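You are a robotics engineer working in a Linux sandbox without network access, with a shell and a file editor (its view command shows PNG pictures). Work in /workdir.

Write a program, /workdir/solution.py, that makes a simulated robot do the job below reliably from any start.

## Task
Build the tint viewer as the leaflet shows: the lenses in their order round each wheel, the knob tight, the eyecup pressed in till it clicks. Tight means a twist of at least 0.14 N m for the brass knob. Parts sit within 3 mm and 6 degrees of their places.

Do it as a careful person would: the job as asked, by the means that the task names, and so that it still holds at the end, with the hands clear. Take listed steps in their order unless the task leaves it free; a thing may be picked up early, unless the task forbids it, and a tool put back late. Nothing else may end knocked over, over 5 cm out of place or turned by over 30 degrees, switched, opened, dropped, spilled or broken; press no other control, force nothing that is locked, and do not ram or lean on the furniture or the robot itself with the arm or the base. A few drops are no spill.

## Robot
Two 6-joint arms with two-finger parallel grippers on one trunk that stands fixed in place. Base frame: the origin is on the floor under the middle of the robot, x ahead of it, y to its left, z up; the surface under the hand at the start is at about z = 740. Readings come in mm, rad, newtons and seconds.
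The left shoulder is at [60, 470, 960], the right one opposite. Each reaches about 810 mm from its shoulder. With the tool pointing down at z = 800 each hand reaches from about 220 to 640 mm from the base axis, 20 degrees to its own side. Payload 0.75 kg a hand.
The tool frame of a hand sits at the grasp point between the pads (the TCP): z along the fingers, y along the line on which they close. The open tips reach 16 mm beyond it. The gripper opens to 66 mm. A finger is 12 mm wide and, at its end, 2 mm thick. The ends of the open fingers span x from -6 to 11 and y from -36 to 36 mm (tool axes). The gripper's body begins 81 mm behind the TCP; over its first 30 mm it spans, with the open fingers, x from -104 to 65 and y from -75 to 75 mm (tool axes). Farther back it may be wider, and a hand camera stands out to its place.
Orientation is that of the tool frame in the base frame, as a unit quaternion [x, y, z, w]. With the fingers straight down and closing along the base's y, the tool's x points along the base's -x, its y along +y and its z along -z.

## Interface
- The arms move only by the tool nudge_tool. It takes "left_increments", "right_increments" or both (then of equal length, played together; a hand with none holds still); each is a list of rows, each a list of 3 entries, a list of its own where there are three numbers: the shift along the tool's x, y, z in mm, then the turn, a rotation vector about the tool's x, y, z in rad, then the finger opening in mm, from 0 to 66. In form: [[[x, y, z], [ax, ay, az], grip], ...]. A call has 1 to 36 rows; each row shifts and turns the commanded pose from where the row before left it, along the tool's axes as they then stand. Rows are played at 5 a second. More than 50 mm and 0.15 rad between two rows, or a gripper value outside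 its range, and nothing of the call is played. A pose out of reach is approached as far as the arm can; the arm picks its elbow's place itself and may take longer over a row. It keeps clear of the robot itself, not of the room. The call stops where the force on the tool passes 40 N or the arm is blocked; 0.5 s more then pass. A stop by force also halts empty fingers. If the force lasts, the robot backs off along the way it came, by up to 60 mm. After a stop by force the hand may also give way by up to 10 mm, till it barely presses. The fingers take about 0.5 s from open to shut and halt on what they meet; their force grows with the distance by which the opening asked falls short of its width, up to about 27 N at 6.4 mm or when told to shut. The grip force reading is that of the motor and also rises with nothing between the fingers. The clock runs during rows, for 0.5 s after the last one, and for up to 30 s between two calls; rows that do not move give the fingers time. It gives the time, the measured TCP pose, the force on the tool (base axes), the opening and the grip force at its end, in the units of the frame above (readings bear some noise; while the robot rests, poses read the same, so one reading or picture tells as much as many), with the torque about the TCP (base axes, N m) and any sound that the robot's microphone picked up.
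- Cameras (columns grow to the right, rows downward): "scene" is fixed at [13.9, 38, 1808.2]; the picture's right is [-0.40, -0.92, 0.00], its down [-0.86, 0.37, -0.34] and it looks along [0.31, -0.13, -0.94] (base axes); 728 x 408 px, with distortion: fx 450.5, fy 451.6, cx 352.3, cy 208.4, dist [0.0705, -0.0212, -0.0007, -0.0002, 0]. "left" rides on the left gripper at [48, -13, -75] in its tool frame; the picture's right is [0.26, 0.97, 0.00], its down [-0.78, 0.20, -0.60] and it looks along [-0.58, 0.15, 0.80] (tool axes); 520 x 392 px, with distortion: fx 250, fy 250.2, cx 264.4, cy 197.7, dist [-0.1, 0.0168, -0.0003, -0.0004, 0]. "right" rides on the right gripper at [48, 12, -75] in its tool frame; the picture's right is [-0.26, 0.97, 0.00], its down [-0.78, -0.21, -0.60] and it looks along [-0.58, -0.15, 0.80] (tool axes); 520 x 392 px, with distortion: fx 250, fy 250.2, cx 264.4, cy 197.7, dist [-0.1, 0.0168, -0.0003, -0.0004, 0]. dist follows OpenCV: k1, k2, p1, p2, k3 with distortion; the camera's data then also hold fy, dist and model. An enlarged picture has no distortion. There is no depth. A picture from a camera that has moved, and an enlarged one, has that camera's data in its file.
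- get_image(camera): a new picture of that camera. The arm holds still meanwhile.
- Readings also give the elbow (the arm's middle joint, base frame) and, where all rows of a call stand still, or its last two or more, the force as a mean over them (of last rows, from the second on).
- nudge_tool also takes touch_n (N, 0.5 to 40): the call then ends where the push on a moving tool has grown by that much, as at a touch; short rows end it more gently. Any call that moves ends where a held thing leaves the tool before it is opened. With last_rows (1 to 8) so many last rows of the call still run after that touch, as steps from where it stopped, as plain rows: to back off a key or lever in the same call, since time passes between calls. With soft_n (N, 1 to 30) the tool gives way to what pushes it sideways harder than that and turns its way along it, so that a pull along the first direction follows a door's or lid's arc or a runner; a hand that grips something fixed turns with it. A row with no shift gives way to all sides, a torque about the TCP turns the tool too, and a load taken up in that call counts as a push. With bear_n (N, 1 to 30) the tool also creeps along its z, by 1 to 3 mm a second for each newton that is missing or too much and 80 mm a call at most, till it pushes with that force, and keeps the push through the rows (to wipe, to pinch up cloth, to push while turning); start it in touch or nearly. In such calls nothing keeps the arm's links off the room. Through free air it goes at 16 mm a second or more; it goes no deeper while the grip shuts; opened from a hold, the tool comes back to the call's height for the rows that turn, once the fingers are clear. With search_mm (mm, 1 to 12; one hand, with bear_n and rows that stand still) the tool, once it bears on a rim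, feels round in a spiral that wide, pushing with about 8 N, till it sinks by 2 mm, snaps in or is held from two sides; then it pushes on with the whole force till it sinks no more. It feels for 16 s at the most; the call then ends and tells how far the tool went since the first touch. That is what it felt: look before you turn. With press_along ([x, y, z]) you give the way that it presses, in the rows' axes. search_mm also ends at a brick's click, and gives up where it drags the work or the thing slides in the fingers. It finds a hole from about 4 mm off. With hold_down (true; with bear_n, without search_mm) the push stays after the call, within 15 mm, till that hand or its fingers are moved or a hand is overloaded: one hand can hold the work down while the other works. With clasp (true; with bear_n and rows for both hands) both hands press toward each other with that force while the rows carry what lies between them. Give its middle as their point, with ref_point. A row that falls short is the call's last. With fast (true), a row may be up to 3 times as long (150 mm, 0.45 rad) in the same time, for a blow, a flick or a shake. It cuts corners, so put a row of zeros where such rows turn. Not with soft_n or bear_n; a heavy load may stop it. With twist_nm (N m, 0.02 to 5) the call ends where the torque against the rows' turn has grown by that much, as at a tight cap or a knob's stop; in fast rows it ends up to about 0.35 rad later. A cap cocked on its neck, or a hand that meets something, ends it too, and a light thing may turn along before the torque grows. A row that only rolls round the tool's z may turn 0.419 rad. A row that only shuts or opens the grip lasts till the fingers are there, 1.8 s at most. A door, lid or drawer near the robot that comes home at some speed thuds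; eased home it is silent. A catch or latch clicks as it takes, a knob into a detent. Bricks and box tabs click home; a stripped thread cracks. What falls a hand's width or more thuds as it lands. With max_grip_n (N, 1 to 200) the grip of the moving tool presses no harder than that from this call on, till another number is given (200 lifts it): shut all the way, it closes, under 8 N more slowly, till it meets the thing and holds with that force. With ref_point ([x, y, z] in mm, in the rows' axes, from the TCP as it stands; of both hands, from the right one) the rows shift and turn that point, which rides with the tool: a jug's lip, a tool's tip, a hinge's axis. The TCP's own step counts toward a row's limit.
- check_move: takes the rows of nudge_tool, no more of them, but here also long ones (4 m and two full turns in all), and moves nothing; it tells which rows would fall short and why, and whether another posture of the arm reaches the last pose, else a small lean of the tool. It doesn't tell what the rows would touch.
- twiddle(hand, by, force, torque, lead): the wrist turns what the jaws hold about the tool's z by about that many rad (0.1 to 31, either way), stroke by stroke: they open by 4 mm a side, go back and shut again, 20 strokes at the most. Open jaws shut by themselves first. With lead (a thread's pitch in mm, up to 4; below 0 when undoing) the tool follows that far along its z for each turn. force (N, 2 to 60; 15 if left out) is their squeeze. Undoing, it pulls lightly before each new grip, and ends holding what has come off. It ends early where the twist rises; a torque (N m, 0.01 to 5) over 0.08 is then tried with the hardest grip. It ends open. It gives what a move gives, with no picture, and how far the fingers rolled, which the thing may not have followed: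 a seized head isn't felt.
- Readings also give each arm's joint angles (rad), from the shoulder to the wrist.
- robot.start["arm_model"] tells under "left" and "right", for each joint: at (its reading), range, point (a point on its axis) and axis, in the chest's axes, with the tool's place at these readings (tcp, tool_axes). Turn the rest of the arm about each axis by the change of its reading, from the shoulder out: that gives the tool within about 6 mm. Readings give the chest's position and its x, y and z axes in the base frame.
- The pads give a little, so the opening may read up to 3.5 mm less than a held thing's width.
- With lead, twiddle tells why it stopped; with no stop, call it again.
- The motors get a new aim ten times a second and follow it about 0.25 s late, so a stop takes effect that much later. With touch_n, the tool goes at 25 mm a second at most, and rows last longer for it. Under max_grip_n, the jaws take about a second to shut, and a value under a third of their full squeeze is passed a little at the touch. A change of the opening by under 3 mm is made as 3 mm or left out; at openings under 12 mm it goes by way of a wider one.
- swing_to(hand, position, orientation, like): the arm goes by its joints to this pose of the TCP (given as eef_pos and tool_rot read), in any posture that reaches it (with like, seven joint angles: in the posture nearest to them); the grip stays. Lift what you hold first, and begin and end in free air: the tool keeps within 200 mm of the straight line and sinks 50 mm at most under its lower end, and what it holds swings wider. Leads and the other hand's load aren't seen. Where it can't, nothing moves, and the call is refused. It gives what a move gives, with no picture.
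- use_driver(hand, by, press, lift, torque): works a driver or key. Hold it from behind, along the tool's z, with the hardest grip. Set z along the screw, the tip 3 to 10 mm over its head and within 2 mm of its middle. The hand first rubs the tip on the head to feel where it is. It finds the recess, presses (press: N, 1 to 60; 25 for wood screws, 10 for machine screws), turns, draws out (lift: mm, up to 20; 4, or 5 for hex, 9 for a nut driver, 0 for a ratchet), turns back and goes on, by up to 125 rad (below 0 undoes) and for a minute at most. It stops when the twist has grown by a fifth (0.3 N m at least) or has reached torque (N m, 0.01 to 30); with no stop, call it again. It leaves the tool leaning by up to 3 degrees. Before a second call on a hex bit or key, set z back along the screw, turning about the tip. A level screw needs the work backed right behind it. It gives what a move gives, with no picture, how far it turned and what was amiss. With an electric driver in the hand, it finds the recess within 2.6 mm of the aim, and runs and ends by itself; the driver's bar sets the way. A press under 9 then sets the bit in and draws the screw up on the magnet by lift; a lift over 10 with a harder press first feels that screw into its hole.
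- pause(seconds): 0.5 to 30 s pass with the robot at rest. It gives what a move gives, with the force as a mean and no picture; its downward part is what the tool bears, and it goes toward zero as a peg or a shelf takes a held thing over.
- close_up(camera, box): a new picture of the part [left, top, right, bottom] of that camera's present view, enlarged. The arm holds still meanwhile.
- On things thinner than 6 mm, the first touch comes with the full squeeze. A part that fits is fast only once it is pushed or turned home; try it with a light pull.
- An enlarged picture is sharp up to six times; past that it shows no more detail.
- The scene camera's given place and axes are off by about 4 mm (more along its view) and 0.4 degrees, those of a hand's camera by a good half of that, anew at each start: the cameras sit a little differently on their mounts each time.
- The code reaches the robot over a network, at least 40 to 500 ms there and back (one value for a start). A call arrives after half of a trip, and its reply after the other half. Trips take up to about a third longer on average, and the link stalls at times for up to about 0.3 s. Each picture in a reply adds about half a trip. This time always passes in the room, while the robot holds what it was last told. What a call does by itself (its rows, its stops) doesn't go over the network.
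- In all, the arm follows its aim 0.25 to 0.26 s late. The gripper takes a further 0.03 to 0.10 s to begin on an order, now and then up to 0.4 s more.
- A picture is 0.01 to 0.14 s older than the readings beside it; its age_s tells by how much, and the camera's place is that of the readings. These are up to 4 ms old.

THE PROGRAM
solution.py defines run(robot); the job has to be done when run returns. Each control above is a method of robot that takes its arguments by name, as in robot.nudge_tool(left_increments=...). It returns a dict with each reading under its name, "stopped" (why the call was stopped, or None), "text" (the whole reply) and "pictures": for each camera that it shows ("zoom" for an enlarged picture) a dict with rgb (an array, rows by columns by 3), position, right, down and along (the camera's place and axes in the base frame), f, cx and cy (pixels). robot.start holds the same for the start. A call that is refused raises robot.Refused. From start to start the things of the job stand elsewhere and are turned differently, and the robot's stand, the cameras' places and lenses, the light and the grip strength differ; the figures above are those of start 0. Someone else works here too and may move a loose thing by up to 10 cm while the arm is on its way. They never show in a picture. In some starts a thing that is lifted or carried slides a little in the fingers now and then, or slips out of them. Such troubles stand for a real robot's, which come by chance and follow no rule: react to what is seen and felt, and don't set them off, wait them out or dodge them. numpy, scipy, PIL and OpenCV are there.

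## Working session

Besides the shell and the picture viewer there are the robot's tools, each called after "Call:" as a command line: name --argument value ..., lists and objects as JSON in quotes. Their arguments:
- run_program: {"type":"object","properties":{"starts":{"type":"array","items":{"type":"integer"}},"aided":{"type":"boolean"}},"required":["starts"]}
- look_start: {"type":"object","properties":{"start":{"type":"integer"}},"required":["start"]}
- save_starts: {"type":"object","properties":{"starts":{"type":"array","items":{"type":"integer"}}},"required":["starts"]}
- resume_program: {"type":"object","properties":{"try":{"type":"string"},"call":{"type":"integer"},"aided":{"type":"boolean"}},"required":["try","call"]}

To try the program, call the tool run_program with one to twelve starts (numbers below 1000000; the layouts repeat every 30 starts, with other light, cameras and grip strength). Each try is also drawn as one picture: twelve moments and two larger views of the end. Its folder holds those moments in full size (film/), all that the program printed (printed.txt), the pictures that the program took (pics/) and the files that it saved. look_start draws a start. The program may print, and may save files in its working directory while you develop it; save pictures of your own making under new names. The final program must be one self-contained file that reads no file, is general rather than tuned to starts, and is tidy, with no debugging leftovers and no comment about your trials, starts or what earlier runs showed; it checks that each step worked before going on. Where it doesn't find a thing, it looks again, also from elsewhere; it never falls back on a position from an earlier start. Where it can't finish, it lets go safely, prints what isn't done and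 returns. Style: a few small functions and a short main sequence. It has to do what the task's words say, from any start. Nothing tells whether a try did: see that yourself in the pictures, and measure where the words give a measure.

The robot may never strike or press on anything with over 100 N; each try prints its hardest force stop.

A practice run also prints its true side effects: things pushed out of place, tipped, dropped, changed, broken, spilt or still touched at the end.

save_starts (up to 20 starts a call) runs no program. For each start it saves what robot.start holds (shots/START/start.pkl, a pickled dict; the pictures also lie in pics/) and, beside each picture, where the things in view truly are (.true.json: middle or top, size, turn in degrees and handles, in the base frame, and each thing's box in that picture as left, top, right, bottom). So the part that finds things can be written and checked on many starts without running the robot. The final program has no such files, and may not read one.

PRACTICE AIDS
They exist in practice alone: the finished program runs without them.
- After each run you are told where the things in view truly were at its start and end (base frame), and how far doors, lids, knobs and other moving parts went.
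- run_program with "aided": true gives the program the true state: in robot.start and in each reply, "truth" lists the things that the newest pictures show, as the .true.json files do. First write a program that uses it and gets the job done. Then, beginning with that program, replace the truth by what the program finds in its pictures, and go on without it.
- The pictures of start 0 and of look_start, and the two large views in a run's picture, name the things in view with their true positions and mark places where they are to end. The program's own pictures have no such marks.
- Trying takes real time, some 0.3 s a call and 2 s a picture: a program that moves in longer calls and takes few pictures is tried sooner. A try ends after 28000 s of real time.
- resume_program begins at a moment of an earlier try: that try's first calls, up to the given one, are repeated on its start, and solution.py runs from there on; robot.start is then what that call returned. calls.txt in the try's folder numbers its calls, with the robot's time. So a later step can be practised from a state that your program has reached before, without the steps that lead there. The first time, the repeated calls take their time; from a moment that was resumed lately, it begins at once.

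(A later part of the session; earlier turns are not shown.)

```bash
cd /workdir && cat src/f_bench.py src/g_plan.py
```

```text
# ---------------------------------------------------------------- what is where

STOCK = {WHEEL: 2, BRIDGE: 1, EYECUP: 1, LENS: 12, KNOB: 1, SPACER: 3}
STANDS = {BRIDGE: 10, SPACER: 6}       # these parts lie on stands of this height in the trays
COLOURS = {"green": (97, 183, 98), "brown": (153, 105, 76), "grey": (185, 177, 165), "red": (245, 86, 81),
           "orange": (240, 159, 91), "yellow": (250, 245, 125), "pink": (253, 200, 222), "purple": (152, 99, 188),
           "black": (86, 80, 72), "blue": (82, 115, 205), "teal": (73, 200, 180), "cream": (238, 236, 220)}
PAINTS = {WHEEL: (95, 92, 91), BRIDGE: (80, 133, 208), EYECUP: (72, 68, 66), KNOB: (185, 138, 37),
          SPACER: (245, 245, 242)}
CRUISE = 878.0                         # the height at which the fingers' ends pass over everything
OVERVIEW = [(-20, 0, 0), (0, -100, 0.5), (-60, 80, -0.6), (-60, -190, 0), (60, 0, 1), (60, -190, -0.6)]
COMPASS = polar(1, np.arange(120) * np.pi / 60)


class Part:
    """A thing that lies loose, or rides on a parent: another part or an arm."""

    def __init__(self, shape, T, colour=None, viewer=None, fallen=False):
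        self.shape, self.local, self.origin, self.parent = shape, T, T, None
        self.colour, self.viewer, self.fallen, self.name = colour, viewer, fallen, None

    def pose(self):
        return self.local if self.parent is None else self.parent.pose() @ self.local

    def middle(self):
        return moved(self.pose(), self.shape.middle)

    def put(self, T, parent=None):
        self.parent, self.local = parent, T if parent is None else inv(parent.pose()) @ T


def extent(shape, T):
    """How far a part's footprint reaches in each direction of the compass."""
    return (moved(T, shape.skin)[:, :2] @ COMPASS).max(0)


def apart(a, b):
    """The gap between two footprints."""
    return (-a - np.roll(b, len(b) // 2)).max(-1)


def raised(T, height):
    return frame((0, 0, height)) @ T


def within_reach(arm, T):
    """T, drawn in toward the arm as far as its reach demands."""
    while arm.stretch(T) > 596:
        T = upright(*polar(-2, arm.bearing(moved(T, WRIST))), 0) @ T
    return T


def cruising(arm, T):
    """The pose above T at which the tool may travel."""
    return within_reach(arm, raised(T, max(0, CRUISE - moved(T, TIP)[2])))


def park(arm):
    if norm(difference(arm.pose(), parking(arm))[:3]) > 40:
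        arm.go(cruising(arm, arm.pose()), parking(arm))


class Bench:
    """The arms and all that is known about the things before them."""

    def __init__(self, arms):
        self.arms, self.parts, self.stands, self.trays = arms, [], [], []
        self.calibration = self.base = self.top = None        # `top`: the base, or the last wheel on it
        self.lost, self.blocked = [], []                      # where parts went missing; tool poses that did not work
        self.shaken = False

    def set_up(self):
        """Calibrates the arms, and finds the base, the wheels and the trays."""
        self.calibration, base, wheels = calibrate(self.arms)
        self.base = self.top = Part(BASE, base)
        self.parts = [self.base] + [Part(WHEEL, T) for T in wheels]
        self.trays = [self.find_tray(arm, T) for arm, T in zip(self.arms, wheels)]

    def front(self):
        """Where the table's top safely begins, a little before the trays."""
        return min(T[0, 3] for T in self.trays) - 200

    def things(self, *but):
        return [(p.shape, p.pose()) for p in self.parts if p not in but]

    def family(self, part):
        """A part and all that rides on it."""
        return [part] + [kin for p in self.parts if p.parent is part for kin in self.family(p)]

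    def whole(self, part, shapes=tuple(STOCK)):
        """One shape for a part and those things of these shapes that ride on it."""
        kin = [p for p in self.family(part) if p is part or p.shape in shapes]
        return joined([(p.shape, inv(part.pose()) @ p.pose()) for p in kin])

    def loose(self, shape):
        return [p for p in self.parts if p.shape is shape and not isinstance(p.parent, Part)]

    def held(self, arm):
        return next((p for p in self.parts if p.parent is arm), None)

    def other(self, arm):
        return self.arms[1 - self.arms.index(arm)]

    def nearest(self, point):
        return min(self.arms, key=lambda arm: norm(point[:2] - arm.shoulder[:2]))

    def forget(self, part):
        self.parts.remove(part)
        self.lost.append(part.middle())

    def obstacles(self, part, T):
        """Points on all that stands near a pose and might be in the way of fingers that hold the part there."""
        own = part.shape.skin[part.shape.skin[:, 2] > 40]
        things = self.things(part) + self.stands + [(RIM, tray) for tray in self.trays]
        points = np.vstack([moved(T, own)] + [moved(pose, shape.skin) for shape, pose in things])
        high = points[:, 2] > moved(T, part.shape.skin)[:, 2].min() - 6
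        return points[high & (norm(points[:, :2] - T[:2, 3], axis=1) < 220)]

    def lowest(self, arm, part, T):
        """The lowest pose over T at which a held part and the hand stay well clear of everything."""
        points, own = self.obstacles(part, T @ part.local), moved(T @ part.local, part.shape.skin)
        under = points[norm(points[:, :2] - own[:, :2].mean(0), axis=1) < part.shape.radius + 12, 2]
        T = raised(T, under.max(initial=FLOOR) + 14 - own[:, 2].min())
        while clearance(T, part.shape.width + 10, points) < 8:
            T = raised(T, 8)
        return T

    def low_way(self, arm, part, T):
        """Poses by which a held part gets to T no higher than need be, so that it would not fall far."""
        n = int(max(norm(difference(T, arm.pose())[:2]) / 60, 1)) + 1
        path = arm.pose(np.linspace(arm.q, arm.need(T), 3 * n + 1))
        heights = [self.lowest(arm, part, raised(P, -100))[2, 3] for P in path]
        way = [raised(P, max(heights[max(k - 3, 0):k + 4]) - P[2, 3]) for k, P in enumerate(path) if k % 3 == 0]
        return [within_reach(arm, P) for P in way]

    def travel(self, arm, T):
        """Takes one hand over everything to a pose, with the other one out of its way."""
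        park(self.other(arm))
        start, part, way = arm.pose(), self.held(arm), []
        if norm(difference(T, start)[:2]) > 20:
            way = self.low_way(arm, part, T) if part else [cruising(arm, start), cruising(arm, T)]
            way = way[int(way[0][2, 3] < start[2, 3] + 8):len(way) - int(way[-1][2, 3] < T[2, 3] + 8)]
        arm.go(*way, T, pace=30 if part else 40, learn=0.3)

    def watch(self, arm, point, distance, turn=0.0, lean=0.15):
        """Points an empty hand's camera at a point, past the wheels, turned about so far from the arm's direction."""
        def hindrance(T):
            return arm.joints(T) is None, sum(self.screened(point, (T @ arm.camera)[:3, 3], m) for m in (0, 12))

        poses = [reachable(arm, functools.partial(arm.vantage, point, distance, arm.bearing(point) + turn + more), lean)
                 for more in (0, 0.7, -0.7, 1.4, -1.4)]
        arm.opening = 66.0
        self.travel(arm, within_reach(arm, min(poses, key=hindrance)))

    def screened(self, point, eye, margin):
        """Whether the wheels on the base hide a point that lies lower than they do."""
        point, eye = moved(inv(self.top.pose()), [point, eye])
        return self.top is not self.base and point[2] < 0 and STACK.hides(point[None], eye, margin)[0]

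    def find_tray(self, arm, wheel):
        guess = upright(*wheel[:2, 3] - (75, 49 * np.sign(arm.shoulder[1])), TABLE)
        for facing in (0, 0.7, -0.7):
            self.watch(arm, guess[:3, 3], 400, facing - arm.bearing(guess[:3, 3]), -0.1)
            T, quality = arm.look().locate(TRAY, guess, 110, spins(np.arange(-0.2, 0.21, 0.04)), others=self.things())
            if quality > 0.45:
                return upright(*T[:2, 3], TABLE, heading(T))
        raise Unfinished("a tray is nowhere to be seen")

    def sight(self, arm, part):
        """Measures a part that is about where it should be, and tells whether it is."""
        if part is self.top:
            return self.sight_work(arm)
        view = arm.look(part.middle(), part.shape.radius + 13)
        turns = UNTURNED if part.shape.repeat == ROUND else WAVERING
        T, quality = view.measure(part.shape, part.pose(), 12, turns, self.things(*self.family(part)))
        if quality > 0.45:
            part.put(T, part.parent)
        return quality > 0.45

    def sight_work(self, arm):
        """Measures where the assembly is by its top part, then how the base is turned under it."""
        base, top = self.base, self.top
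        view = arm.look(top.middle(), 125)
        T, quality = view.locate(self.whole(top), top.pose(), 12, WAVERING, UPRIGHT, self.things(*self.family(top)))
        if quality < 0.45:
            return False
        base.put(frame(T[:3, 3] - top.pose()[:3, 3]) @ base.pose())
        if top is not base:
            others = self.things(base, *(p for p in self.family(base) if p.shape is BRIDGE))
            turns = spins(np.arange(-0.2, 0.21, 0.025))
            under, quality = view.locate(self.whole(base, [BRIDGE]), base.pose(), 1, turns, PINNED, others)
            if quality > 0.45:
                base.put(upright(*base.pose()[:3, 3], heading(under)))
        top.put(upright(*T[:3, 3], heading(T)), top.parent)
        self.shaken = False
        return True

    def find_work(self, arm):
        """Finds the assembly with an empty hand, also if someone has moved it."""
        point = self.top.pose()[:3, 3]
        for shift in [None, *AROUND]:
            if shift is not None:
                self.watch(arm, point + (*shift, 0), 400, lean=0.0)
                T, quality = arm.look().spot(self.whole(self.base), self.base.pose(), 130)
                if quality < 0.4:
                    continue
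                self.base.put(upright(*T[:2, 3], PLATE, heading(T)))
            self.watch(arm, self.top.pose()[:3, 3], 270, lean=0.0)
            if self.sight_work(arm):
                return
        raise Unfinished("the base is nowhere to be seen")

    def missing(self):
        return [shape for shape, count in STOCK.items() if sum(p.shape is shape for p in self.parts) < count]

    def colours(self, shape):
        """The colours that a missing part of this shape may have."""
        known = [p.name for p in self.parts]
        return [PAINTS[shape]] if shape in PAINTS else [rgb for name, rgb in COLOURS.items() if name not in known]

    def is_new(self, shape, T):
        return all(norm(moved(T, shape.middle) - p.middle()) > 12 for p in self.parts if p.shape is shape)

    def has_room(self, shape, T):
        """Whether a part can lie in this pose: neither in the table nor in a part that is known."""
        skin = moved(T, shape.skin)
        inside = np.any([other.holds(moved(inv(pose), skin)) for other, pose in self.things()], 0)
        return self.is_new(shape, T) and inside.mean() < 0.1 and skin[:, 2].min() > TABLE - 8

    def confirm(self, arm, shape, T):
        """Tells whether a part shows in the same pose from another side too."""
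        point = moved(T, shape.middle)
        for turn in (0.8, -0.8):
            self.watch(arm, point, 240, turn)
            view = arm.look(point, shape.radius + 14)
            view.favour(self.colours(shape), point)
            again, quality = view.measure(shape, T, 9, others=self.things())
            if quality > 0.55:
                return norm(moved(again, shape.middle) - point) < 7
        return False

    def inspect(self, shape, guess, fallen=True, least=0.62):
        """Takes a close, slanting look at what may be a part; notes it if it fits well enough, and tells so."""
        point = moved(guess, shape.middle)
        arm = self.nearest(point)
        self.watch(arm, point, 240)
        view = arm.look(point, shape.radius + (22 if fallen else 14))
        view.favour(self.colours(shape), point)
        T, quality = view.measure(shape, guess, 14, shape.yaws(), self.things())
        if fallen and quality < 0.85:
            tumbled = view.tumble(shape, guess, self.things())
            T, quality = tumbled if tumbled[1] > quality + 0.03 else (T, quality)
        if quality < least or not self.has_room(shape, T) or (quality < 0.8 and not self.confirm(arm, shape, T)):
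            return False
        self.parts.append(Part(shape, T, view.colour(shape, T), arm, fallen))
        if shape in STANDS and not fallen:
            self.stands.append((shape, raised(T, -STANDS[shape])))
        return True

    def guesses(self, view, point, fallen):
        """The (shape, pose) pairs of what may be missing parts in a picture of this point, likeliest first."""
        view.ignore(self.things() + [(TRAY, T) for T in self.trays])
        view.confine(self.front(), self.front() + 390, TABLE)
        guesses, floor = [], upright(*point[:2], FLOOR)
        for shape in self.missing():
            view.favour(self.colours(shape), point)
            if fallen:
                peaks = [peak for T, radius in ((floor, 135), (raised(self.top.pose(), 10), 70))
                         for peak in view.search(shape, T, radius, shape.tumbles(), (), 2 + shape.radius / 20, True)]
            else:
                peaks = view.search(shape, raised(floor, STANDS.get(shape, 0)), 220, shape.yaws(), spacing=4)
            guesses += [(score, shape, T) for score, T in peaks if score > (0.25 if fallen else 0.4)]
        return [guess[1:] for guess in sorted(guesses, key=lambda guess: -guess[0])]

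    def scan(self, point, turn, fallen, least):
        """Searches one picture for the parts that are missing, and inspects the likeliest places."""
        arm, seen, misses = self.nearest(point), [], 0
        self.watch(arm, point, 370, turn, 0.0)
        view = arm.look(point, 110) if fallen else arm.look()
        for shape, T in self.guesses(view, point, fallen):
            middle = moved(T, shape.middle)
            if misses == 3 or shape not in self.missing():
                continue
            fresh = all(norm(middle - place) > reach or kind not in (shape, None) for kind, place, reach in seen)
            if fresh and self.is_new(shape, T) and not self.screened(middle, view.eye, -8):
                found = self.inspect(shape, T if fallen else view.fit(shape, T)[0], fallen, least)
                seen.append((None if found else shape, middle, shape.radius + 8))
                misses += not found

    def viewpoints(self):
        """Where and how to look: wide over the trays, or closely where a part was lost; then closely everywhere."""
        middle = np.mean([T[1, 3] for T in self.trays])
        near = [np.r_[lost[:2], FLOOR] for lost in self.lost] + [self.top.middle()]
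        grid = [np.r_[self.front() + x, middle + y, FLOOR] for x in (90, 270) for y in range(-380, 381, 190)]
        if self.lost:
            grid.sort(key=lambda point: norm(point - self.lost[0]))
            yield from ((point, turn, True, 0.62) for turn in (0, 0.9, -0.9) for point in near)
        else:
            for (x, y, turn), (T, side) in itertools.product(OVERVIEW, zip(self.trays, (1, -1))):
                yield T[:3, 3] + (x, y * side, FLOOR - TABLE), turn * side, False, 0.7
        yield from ((point, turn, True, least) for turn, least in ((0.4, 0.62), (-0.6, 0.52)) for point in near + grid)

    def review_lenses(self):
        """Checks that no lens has been moved and so been counted twice."""
        for lens in sorted(self.loose(LENS), key=lambda lens: lens.middle()[1]):
            arm = self.nearest(lens.middle())
            self.watch(arm, lens.middle(), 240)
            if not self.sight(arm, lens):
                self.forget(lens)

    def survey(self):
        """Looks from one place after the other until all parts are known."""
        for viewpoint in self.viewpoints():
            if self.missing():
                self.scan(*viewpoint)
        if self.missing():
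            raise Unfinished("a part is nowhere to be seen")
        self.lost = []
        if any(lens.name is None for lens in self.loose(LENS)):
            self.review_lenses()
            if self.missing():
                raise Mishap("a lens has been moved")
            self.name_lenses()

    def name_lenses(self):
        """Gives each lens the name of its colour, allowing for the two cameras' casts."""
        lenses, names = [p for p in self.parts if p.shape is LENS], np.array(list(COLOURS))
        miss = np.array([p.colour for p in lenses])[:, None] - np.log(np.array(list(COLOURS.values())) + 8)
        named = np.array([names == p.name for p in lenses])
        for _ in range(3):
            rows, columns = linear_sum_assignment((miss ** 2).sum(2) - 99 * named)
            for same in ([p.viewer is arm for p in lenses] for arm in self.arms):
                miss[same] -= np.median(miss[rows, columns][same], 0) if sum(same) > 2 else 0
        for lens, name in zip(lenses, names[columns]):
            lens.name = name

    def find(self, shape, seat, name):
        """A loose part of this kind: the one in a hand, else one that has fallen, else the nearest to its seat."""
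        if shape in self.missing():
            self.inspect(shape, seat)
        self.survey()
        parts = [p for p in self.loose(shape) if p.name == name]
        return min(parts, key=lambda p: (p.parent is None, not p.fallen, norm(p.middle() - seat[:3, 3])))


# ---------------------------------------------------------------- planning

LEANS = (0, 0.07, 0.14, 0.21, 0.3, 0.4, 0.5, 0.6, 0.7, 0.8, 0.9)
ANY_LEAN = np.arange(-12, 12) * np.pi / 12
STOPOVER = 3.0                         # the cost of setting a part down on the way, in the units of `efforts`


class Seat(Part):
    """A place for a part, on a parent or on the bench, and how deep the part slides down to it."""

    def __init__(self, parent, local, depth=0.0):
        self.parent, self.local, self.depth = parent, local, depth


def turns(shape):
    """The turns about its own axis that a part may have in the fingers."""
    step = np.pi if shape is BRIDGE else np.pi / 12
    return np.array([upright(0, 0, 0, yaw) for yaw in np.arange(0, 2 * np.pi, step)])


def grips(shape, leans=LEANS):
    """The ways to hold a part, as tool poses in its frame: a row for each place and lean, a column for each turn."""
    heights = (shape.hold, shape.hold + 4.3, min(2 * shape.middle[2] - 2.5, shape.hold + 10))
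    return np.array([turns(shape) @ hand_pose((x + np.clip(8 * np.sin(lean), -4, 4), 0,
                                               np.interp(abs(lean), (0, 1, np.pi), heights)), 0, lean)
                     for x in ((0, -36, 36) if shape is BRIDGE else (0,)) for lean in leans])


def strain(arm, tools, twist=1.3):
    """How awkward these poses are for an arm's joints; infinite if it is stretched out or its wrist may lock."""
    q, stretch = abs(arm.posture(tools)), arm.stretch(tools)
    cost = 0.4 * (q[..., 3] + q[..., 5]) + 6 * np.maximum(0.6 - q[..., 4], 0) + np.maximum(stretch - 560, 0) / 30
    easy = (q < (2.7, 1.15, 3, twist, 2.05, 2.7)).all(-1) & (q[..., 4] > 0.3)
    return np.where(easy & (220 < stretch) & (stretch < 588), cost, np.inf)


def efforts(bench, part, T, holds, rise):
    """For each arm and hold, how awkward it is to hold the part at T and up to `rise` above it."""
    points, tools, gap = bench.obstacles(part, T), T @ holds, part.shape.width + 12
    corners, lean = np.vstack(gripper_bodies(gap)), np.arccos(-tools[..., 2, 2].clip(-1, 1))
    lowest = (tools[..., 2, :3] @ corners.T + 0.1 * corners[:, 2]).min(-1) + tools[..., 2, 3]
    off_middle = norm((holds[..., :3, :3] @ TIP + holds[..., :3, 3])[..., :2], axis=-1)
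    ground = moved(T, part.shape.skin)[:, 2].min()
    cost = np.where(lowest > ground - 3, 3 * lean + 10 * lean ** 2 + off_middle / 30, np.inf)
    cost += sum(10 * (abs((tools - blocked) * (40, 40, 40, 1)).max((-1, -2)) < 14) for blocked in bench.blocked)
    costs = np.array([cost + np.maximum(strain(arm, tools), strain(arm, raised(tools, rise))) for arm in bench.arms])
    for row, column in zip(*np.nonzero(np.isfinite(costs).any(0))):
        costs[:, row, column] += max(5 - clearance(tools[row, column], gap, points), 0) ** 2 / 4
    return costs


def seating(bench, part, seat, holds):
    """The efforts at a seat; in a leaning hand, a part tends to jam on a long way down."""
    jamming = 0.6 * seat.depth * np.maximum(np.arccos(-holds[..., 2, 2].clip(-1, 1)) - 0.3, 0)
    return efforts(bench, part, seat.pose(), holds, seat.depth + 20) + np.minimum(jamming, 12)


def leg(shape, taking, leaving):
    """The cheapest way from one place to another in one grip: its cost, and (arm, row, column there, column here)."""
    n = taking.shape[-1]
    alike = (np.arange(n)[:, None] - np.arange(n)) * shape.repeat % n == 0
    total = np.where(alike, taking[..., None] + leaving[..., None, :], np.inf)
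    choice = np.unravel_index(total.argmin(), total.shape)
    return total[choice], choice


def free_spots(bench, part):
    """Seats on the table and in the trays where a part can be set down; a big one may go back to where it lay."""
    taken = [extent(*thing) for thing in bench.things(part) + bench.stands]
    trays = np.array([extent(TRAY, T) for T in bench.trays])
    yaws = np.arange(0, 2 * np.pi, np.pi / 4) if part.shape is BRIDGE else [0.0]
    if part.shape.repeat < ROUND and not part.fallen:
        yield Seat(None, part.origin)
    for x, y, yaw in itertools.product(bench.front() + np.arange(70, 330, 35), np.arange(-350, 351, 35), yaws):
        own = extent(part.shape, upright(x, y, 0, yaw))
        if min(apart(own, other) for other in taken) > 12:
            if (trays - own).min(1).max() > 14:
                yield Seat(None, upright(x, y, FLOOR, yaw))
            elif (trays.max(0) - own).min() > 0 and min(apart(own, tray) for tray in trays) > 8:
                yield Seat(None, upright(x, y, TABLE, yaw))


def route(bench, part, seat):
    """How a part best gets on toward its seat: the arm, its hold, and where it goes next; None if there is no way."""
    shape = part.shape
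    holds = fresh = grips(shape)
    if part.parent in bench.arms:
        holds = (turns(shape) @ inv(part.local))[None]
        taking = np.full((2, *holds.shape[:2]), np.inf)
        taking[bench.arms.index(part.parent), 0, 0] = 0
    else:
        taking = efforts(bench, part, part.pose(), holds, 55)
    best, choice, stop = *leg(shape, taking, seating(bench, part, seat, holds)), seat
    if best > 8 and np.isfinite(taking).any():
        onward = seating(bench, part, seat, fresh)
        for spot in free_spots(bench, part):
            there = efforts(bench, part, spot.pose(), fresh, 55)
            cost, first = leg(shape, taking, there if holds is fresh else efforts(bench, part, spot.pose(), holds, 55))
            cost += STOPOVER + leg(shape, there, onward)[0]
            if cost < best:
                best, choice, stop = cost, first, spot
    if best > 60:
        return None
    arm, row, start, end = choice
    turn = holds[row, end] @ inv(holds[row, start])
    return bench.arms[arm], holds[row, start], Seat(stop.parent, stop.local @ turn, stop.depth)


def best_hold(bench, part, holds, rise, *poses):
    """The arm and the hold that suit these poses of a part best."""
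    costs = sum(efforts(bench, part, T, holds, rise) for T in poses)
    index, row, column = np.unravel_index(costs.argmin(), costs.shape)
    if costs.min() == np.inf:
        raise Mishap("neither hand can get at it")
    return bench.arms[index], holds[row, column]


def resting_place(bench, arm, part):
    """The tool's pose that sets a held part down on the handiest free spot, as level as the hand can hold it."""
    attitudes = [hand_pose((0, 0, 0), 0, lean) @ part.local for lean in np.arange(-0.7, 0.95, 0.05)]
    for slanted in sorted(attitudes, key=lambda T: -abs(T[2, 2]) - 0.2 * T[2, 2])[::2]:
        points = moved(slanted, part.shape.skin)
        slanted = frame(-np.r_[moved(slanted, part.shape.middle)[:2], points[:, 2].min()]) @ slanted
        holds = (inv(slanted) @ turns(part.shape) @ slanted @ inv(part.local))[None]
        poses = [spot.pose() @ slanted for spot in free_spots(bench, part)]
        costs = np.array([efforts(bench, part, T, holds, 40)[bench.arms.index(arm), 0] for T in poses])
        if costs.min(initial=np.inf) < 30:
            spot, turn = np.unravel_index(costs.argmin(), costs.shape)
            return poses[spot] @ holds[0, turn]
    raise Mishap("there is no place to set it down")


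def meeting(bench, part, giver, taker):
    """A part's pose in the air with its top toward the taker, and the taker's hold, across the giver's fingers."""
    poses = frame((bench.front() + 110, 0, 980), (np.pi / 2 * np.sign(giver.shoulder[1]), 0, 0)) @ turns(part.shape)
    across = np.arctan2(part.local[1, 1], part.local[1, 0])
    holds = np.array([hand_pose((0, 0, part.shape.hold), across + turn) for turn in (0, np.pi)])
    costs = strain(giver, poses @ inv(part.local), 2.8)[:, None] + strain(taker, poses[:, None] @ holds, 2.8)
    row, column = np.unravel_index(costs.argmin(), costs.shape)
    return poses[row], holds[column]


def work_place(bench):
    """The shift along the table that brings the base best within both arms' reach."""
    T = bench.base.pose()
    shifts = np.array(list(itertools.product(np.arange(-200, 41, 5.0), np.arange(-130, 131, 5.0))))
    own, along = extent(BASE, T), shifts @ COMPASS
    allowed = shifts[:, 0] > min(bench.front() - moved(T, BASE.skin)[:, 0].min(), -1)
    for shape, pose in [(TRAY, tray) for tray in bench.trays] + bench.things(*bench.family(bench.base)):
        other = extent(shape, pose)
        allowed &= apart(own + np.maximum(along, 0), other) > min(10, apart(own, other) - 1)
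    near, far = np.sort([norm(T[:2, 3] + shifts - arm.shoulder[:2], axis=1) for arm in bench.arms], 0)
    cost = np.maximum(far, 560) + 3 * np.maximum(near - 530, 0) + 0.2 * norm(shifts, axis=1)
    return shifts[np.where(allowed, cost, np.inf).argmin()]
```

```bash
cd /workdir && cat src/h_handle.py src/i_main.py
```

```text
# ---------------------------------------------------------------- handling

STUD = 80.0                            # the height of the axle's end over the base
TIGHT = 0.14                           # N m


def close_on(bench, arm, part, hold, back):
    """Shuts the fingers on a part, after a look from nearby and one more from the place itself."""
    def look():
        if not bench.sight(arm, part):
            if part.parent is None and part is not bench.top:
                bench.forget(part)
            raise Mishap("it is not where it was")

    look()
    T = part.pose() @ hold
    arm.glide(frame(10 * back) @ T)
    arm.glide(T, 6)
    arm.settle(T)
    look()
    if norm(difference(part.pose() @ hold, arm.pose())[:3]) > 4:
        bench.blocked.append(T)
        raise Mishap("the fingers did not get round it")
    arm.grip(0)
    if abs(arm.gap + 1 - part.shape.width) > 3:
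        bench.blocked.append(T)
        raise Mishap("the fingers did not get hold of it")
    part.put(part.pose(), arm)


def grasp(bench, arm, part, hold):
    arm.opening = min(part.shape.width + 14, 66.0)
    bench.travel(arm, raised(part.pose() @ hold, 55 if part.shape is not BASE else 80))
    close_on(bench, arm, part, hold, np.array([0, 0, 1]))


def withdraw(bench, arm):
    """Up and away: with care as long as the fingers, or what they hold, are among other things."""
    start, part, rise = arm.pose(), bench.held(arm), 16
    if part:
        away, room = difference(part.pose(), bench.base.pose())[:2], WHEEL.radius + part.shape.radius + 4
        if norm(away) < (70 if part.shape is BRIDGE else 14):
            rise = max(PLATE + STUD + 6 - part.pose()[2, 3], rise)
        elif part.fallen and norm(away) < room and part.middle()[2] < bench.top.pose()[2, 3]:
            start = upright(*away * min(room - norm(away), 12) / norm(away), 1) @ start      # from under the wheels
            arm.glide(start)
    if moved(start, TIP)[2] < CRUISE - 15:
        arm.glide(within_reach(arm, raised(start, rise)))
        if not part:
            arm.go(within_reach(arm, raised(start, 50)))
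    if not arm.synced:
        arm.sync()


def check_hold(bench, arm, part):
    """Measures how the part sits in the fingers, where it may have slid or swung; tells whether it shows there."""
    view, fits = arm.look(part.middle(), part.shape.radius + 15), []
    for swing in sorted(np.arange(-10, 11) * min(0.12, 4 / part.shape.radius), key=abs):
        guess = arm.pose() @ frame(TIP, (0, swing, 0)) @ frame(-TIP) @ part.local
        T, quality = view.measure(part.shape, guess, 9, others=bench.things(part))
        fits.append((quality - 0.2 * abs(swing), quality, T))
        if fits[-1][0] > 0.68:
            break
    _, quality, T = max(fits, key=lambda fit: fit[0])
    if quality > 0.55:
        part.put(T, arm)
    return quality > 0.55


def wriggle(arm, T, radius):
    """Circles round a pose, pressing a little."""
    circle = [stepped(T, np.r_[polar(radius, a), -radius, 0, 0, 0.006 * radius * np.sin(2 * a)])
              for a in np.arange(0, 7, 0.9)]
    arm.go(*circle, T, pace=10, learn=0)


def lower(arm, T, depth):
    """Brings the tool down to T from `depth` above it, or until the part is so far on that it slides home alone."""
    height = depth + 3
    arm.glide(raised(T, height))
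    arm.settle(raised(T, height), 1)
    while height > -1.5:
        height = max(height - (6 if height > depth - 24 else 12), -1.5)
        arm.go(raised(T, height), pace=10, learn=0.1)
        for radius in (1.5, 2.5, 3.5, None):
            left = arm.pose()[2, 3] - T[2, 3]
            if left < max(height, 0) + 2.7 or depth == 0:
                break
            if left < depth - 17 and radius != 1.5:
                return arm.go(raised(T, left), pace=10, learn=0)
            if radius is None:
                raise Mishap("it does not go down")
            wriggle(arm, raised(T, height), radius)


def release(bench, arm, part, parent):
    arm.grip(min(part.shape.width + 9, 66))
    part.put(part.pose(), parent)
    withdraw(bench, arm)


def adopt(bench, part, seat):
    """Counts a part as fitted if it lies level at its seat's height, and tells so; the base may have slid with it."""
    T, goal = part.pose(), seat.pose()
    miss, turn = difference(T, goal), wrapped(heading(T) - heading(goal), 2 * np.pi / part.shape.repeat)
    if norm(miss[:2]) > 11 or abs(miss[2]) > 3 or tilt(T) > 0.09 or (part.shape is BRIDGE and abs(turn) > 0.2):
        return False
    part.put(goal @ upright(0, 0, 0, turn if part.shape is WHEEL else 0), seat.parent)
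    if norm(miss[:2]) > 3:
        bench.base.put(upright(*miss[:2], 0) @ bench.base.pose())
    return True


def check_placed(bench, arm, part, T):
    part.put(T)
    if not bench.sight(arm, part):
        bench.forget(part)
        raise Mishap("it does not show in its place")


def put_aside(bench, arm, part):
    """Sets a held part down gently; it has to be looked for again, as it may settle some other way."""
    T = resting_place(bench, arm, part)
    bench.travel(arm, raised(T, 25))
    arm.glide(T, 8)
    release(bench, arm, part, None)
    bench.forget(part)


def hand_over(bench, part):
    """Passes a part that is held from below to the other hand, which takes it from its top."""
    giver, taker = part.parent, bench.other(part.parent)
    T, hold = meeting(bench, part, giver, taker)
    park(taker)
    giver.go(within_reach(giver, raised(giver.pose(), T[2, 3] - 40 - part.middle()[2])), T @ inv(part.local), pace=30)
    try:
        check_hold(bench, giver, part)
        taker.opening = part.shape.width + 14.0
        T = part.pose() @ hold
        taker.go(T @ frame((0, 0, -120)), T @ frame((0, 0, -55)))
        close_on(bench, taker, part, hold, -T[:3, 2])
    finally:
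        free = bench.other(part.parent)
        free.grip(part.shape.width + 12)
        free.glide(free.pose() @ frame((0, 0, -50)))
        free.go(free.pose() @ frame((0, 0, -50)), parking(free))
        part.parent.go(parking(part.parent), pace=30)


def set_right(bench, part):
    """Gets a part that has fallen over, or has swung in the fingers, into a hold from its top."""
    if part.parent is None:
        arm, hold = best_hold(bench, part, grips(part.shape, ANY_LEAN), 55, part.pose())
        grasp(bench, arm, part, hold)
        withdraw(bench, arm)
    if part.local[2, 2] > 0.6 and part.shape.repeat == ROUND:
        return hand_over(bench, part)
    put_aside(bench, part.parent, part)
    raise Mishap("it had to be set down again")


def approach(bench, arm, part, seat):
    """Brings a held part over its seat and measures both; gives the tool's pose that would seat it."""
    def hover(height=16):
        bench.travel(arm, within_reach(arm, raised(seat.pose() @ inv(part.local), seat.depth + height)))

    planned = part.local
    hover()
    if not check_hold(bench, arm, part):
        hover(60)
        if not check_hold(bench, arm, part):
            put_aside(bench, arm, part)
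            raise Mishap("it does not show in the fingers")
    if tilt(inv(planned) @ part.local) > 0.1:
        raise Mishap("it has swung in the fingers")
    hidden = part.shape is WHEEL and not bench.shaken       # a wheel may hide the base, which has just been seen
    if seat.parent and not bench.sight_work(arm) and not hidden:
        expected = seat.pose()
        bench.find_work(bench.other(arm))
        if norm(difference(seat.pose(), expected)[:2]) > 15:
            raise Mishap("the base has been moved")
        hover()
        bench.sight_work(arm)
    return seat.pose() @ inv(part.local)


def deliver(bench, part, seat):
    """Takes a part to its seat, by way of stopovers if no single grip does for both ends."""
    for _ in range(6):
        if part.parent is None and adopt(bench, part, seat):
            return part
        plan = route(bench, part, seat)
        if plan is None:
            set_right(bench, part)
            continue
        arm, hold, stop = plan
        if part.parent is None:
            grasp(bench, arm, part, hold)
            withdraw(bench, arm)
        lower(arm, approach(bench, arm, part, stop), stop.depth)
        release(bench, arm, part, None)
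        check_placed(bench, arm, part, stop.pose())
    raise Mishap("it does not get into its seat")


def hover_over_work(bench, part, holds, opening):
    """Brings the best suited hand over a part of the assembly; gives its arm and its hold."""
    arm, hold = best_hold(bench, part, holds, 30, part.pose())
    arm.opening = opening
    bench.travel(arm, raised(part.pose() @ hold, 30))
    if not bench.sight_work(arm):
        bench.find_work(arm)
        raise Mishap("the base has moved")
    return arm, hold


def tighten(arm, friction):
    """Turns on in small steps with the hardest grip; tells whether the twist is safely over the one asked for."""
    arm.grip(0)
    twists, most = [0.0] * 2, 0.0
    while len(twists) < 12 and most < TIGHT + 0.07:
        arm.roll(arm.rolled() + 0.05)
        twists.append(arm.twist)
        most = max(most, np.mean(twists[-3:]) - friction)
    return most > TIGHT + 0.02


def screw_home(bench, knob, seat):
    """Runs the knob down its thread stroke by stroke, and tightens it."""
    arm, hold = hover_over_work(bench, knob, (turns(KNOB) @ hand_pose((-TIP[0], 0, KNOB.hold), 0))[None], 42.0)
    idling = [0.04]                               # the twist that the wrist reads while the knob runs freely
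    for _ in range(12):
        arm.roll(-2.6)
        if not bench.sight(arm, knob):
            raise Mishap("it does not show on the axle")
        T = upright(*knob.pose()[:3, 3], heading(arm.pose() @ inv(hold))) @ hold
        arm.glide(T)
        arm.settle(T, 2)
        arm.grip(0, 18)
        tight = arm.roll(2.5, 0.25, twist_nm=0.08) and tighten(arm, np.clip(np.median(idling), 0, 0.08))
        idling.append(arm.twist)
        arm.grip(42)
        if tight:
            withdraw(bench, arm)
            check_placed(bench, arm, knob, seat.pose())
            if adopt(bench, knob, seat):
                return
            raise Mishap("it is tight before it is down")
    raise Mishap("it does not get tight")


def press_home(bench, cup):
    """Presses on the eyecup's rim with the fingers' ends, harder and harder until it clicks."""
    if any(arm.clicked for arm in bench.arms):
        return
    holds = [turns(EYECUP) @ hand_pose((min(40 * lean, 4), 0, 28 + 5 * lean), 0, lean) for lean in LEANS[:5]]
    arm, hold = hover_over_work(bench, cup, np.array(holds), 33.0)
    T = cup.pose() @ hold
    arm.glide(raised(T, 5))
    arm.settle(raised(T, 5))
    arm.go(raised(T, -2), pace=10, learn=0)
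    q = arm.q
    for force in (6, 11, 16, 20, 24, 27, 30, 33, 36):
        clicked = arm.clicked
        arm.push(q, force)
        if clicked or arm.force[2] > 35:
            break
    arm.push(arm.q, 0)
    withdraw(bench, arm)
    if not arm.clicked:
        raise Mishap("it does not click")


def slide(bench, goal):
    """Moves the assembly's top part to the goal without lifting it."""
    part, parent, holds = bench.top, bench.top.parent, grips(bench.top.shape)
    step = inv(part.pose()) @ goal
    if norm(step[:2, 3]) > 1:                     # the jaws push it squarely, so that it cannot slide out of them
        holds = holds[:, abs(holds[0, :, :2, 1] @ step[:2, 3]) > 0.8 * norm(step[:2, 3])]
    arm, hold = best_hold(bench, part, holds, 80 if part is bench.base else 55, part.pose(), goal)
    grasp(bench, arm, part, hold)
    bias, T = arm.bias.copy(), part.pose() @ step @ inv(part.local)
    try:
        arm.glide(T, 12, learn=0.55)
        arm.settle(T, within=6, learn=0.55)
    finally:
        arm.bias = bias
        arm.go(arm.pose(), pace=10, learn=0)
        release(bench, arm, part, parent)


def recover(bench):
    """After a mishap: notes what has left the fingers, and takes the hands up."""
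    bench.shaken = True
    for arm in bench.arms:
        arm.read(arm.robot.pause(seconds=0.5))
        part = bench.held(arm)
        if part is not None and abs(arm.gap + 1 - part.shape.width) > 4:
            bench.forget(part)
        if bench.held(arm) is None and arm.opening == 0:
            arm.grip(min(arm.gap + 10, 66))
        arm.bias[:], arm.synced = 0, False
        withdraw(bench, arm)


# ---------------------------------------------------------------- the job

# The leaflet's order, anticlockwise from above, beginning at the post.
LOWER = ("green", "brown", "grey", "red", "orange", "yellow")
UPPER = ("pink", "purple", "black", "blue", "teal", "cream")


def persist(bench, what, step, *arguments):
    """Does a step, and tries it again after a mishap."""
    trouble = None
    for _ in range(7):
        try:
            if trouble is not None:
                recover(bench)
            return step(bench, *arguments)
        except Mishap as mishap:
            trouble = mishap
            print(f"{what}: {mishap}")
    raise Unfinished(f"{what}: {trouble}")


def draw_base_near(bench):
    """Draws the base to where both arms reach all of it."""
    for _ in range(2):
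        if norm(work_place(bench)) > 20:
            slide(bench, upright(*work_place(bench), 0) @ bench.base.pose())
            bench.find_work(bench.nearest(bench.base.middle()))


def prepare_base(bench):
    """Brings the bare base within reach, and calibrates both arms on it where it then stands."""
    bench.find_work(bench.nearest(bench.base.middle()))
    draw_base_near(bench)
    mark = len(bench.calibration.marks)
    bench.calibration.marks.append(upright(*bench.base.pose()[:2, 3], PLATE, heading(bench.base.pose())))
    for arm in bench.arms:
        bench.travel(arm, cruising(arm, arm.pose()))
        mark = circle_mark(arm, bench.calibration, BASE, mark, [(250, 0.6, 0), (250, -0.6, 0.2)])
    bench.base.put(bench.calibration.marks[mark])


def fit(bench, shape, seat, name=None):
    return deliver(bench, bench.find(shape, seat.pose(), name), seat)


def square_up(bench):
    """Keeps the assembly within reach, and turns its top wheel until the first lens is in line with the post."""
    draw_base_near(bench)
    wheel = bench.top
    for _ in range(4):
        bench.find_work(bench.nearest(wheel.middle()))
        if wheel is bench.base or abs(heading(wheel.local)) < 0.03:
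            return
        slide(bench, wheel.pose() @ upright(0, 0, 0, -heading(wheel.local)))
    raise Mishap("the wheel does not stay in line")


def on_axle(bench, height, x=0.0):
    return Seat(bench.base, upright(x, 0, height), STUD - height)


def add_spacer(bench, height):
    persist(bench, "spacer", fit, SPACER, on_axle(bench, height))
    persist(bench, "squaring up", square_up)


def add_wheel(bench, height, colours):
    wheel = bench.top = persist(bench, "wheel", fit, WHEEL, on_axle(bench, height))
    for colour, place in zip(colours, SEATS):
        persist(bench, colour + " lens", fit, LENS, Seat(wheel, upright(*place, 0), 6), colour)


def build(bench):
    persist(bench, "calibration", Bench.set_up)
    persist(bench, "parts", Bench.survey)
    persist(bench, "base", prepare_base)
    add_spacer(bench, 1)
    add_wheel(bench, 9, LOWER)
    add_spacer(bench, 27)
    add_wheel(bench, 35, UPPER)
    add_spacer(bench, 53)
    bridge = persist(bench, "bridge", fit, BRIDGE, on_axle(bench, 61, 54))
    knob = persist(bench, "knob", fit, KNOB, Seat(bridge, upright(-54, 0, 13.5), 6))
    persist(bench, "tightening the knob", screw_home, knob, Seat(bridge, upright(-54, 0, 6)))
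    for arm in bench.arms:
        arm.clicked = False
    cup = persist(bench, "eyecup", fit, EYECUP, Seat(bridge, upright(0, 0, 2), 5))
    persist(bench, "pressing the eyecup in", press_home, cup)


def clear_hands(bench):
    """Sets down what a hand still holds, and takes both hands away."""
    for arm in bench.arms:
        try:
            if bench.held(arm):
                put_aside(bench, arm, bench.held(arm))
        except Mishap as mishap:
            print(f"setting a part down: {mishap}")
        try:
            arm.grip(min(arm.gap + 10, 66))
            arm.glide(cruising(arm, arm.pose()), 30)
            arm.go(parking(arm))
        except Mishap as mishap:
            print(f"clearing the hands: {mishap}")


def run(robot):
    bench = Bench([Arm(robot, side) for side in ("left", "right")])
    try:
        build(bench)
        print("The tint viewer is built.")
    except (Unfinished, robot.Refused) as trouble:
        print(f"The tint viewer is not finished, from this step on: {trouble}")
    clear_hands(bench)
```

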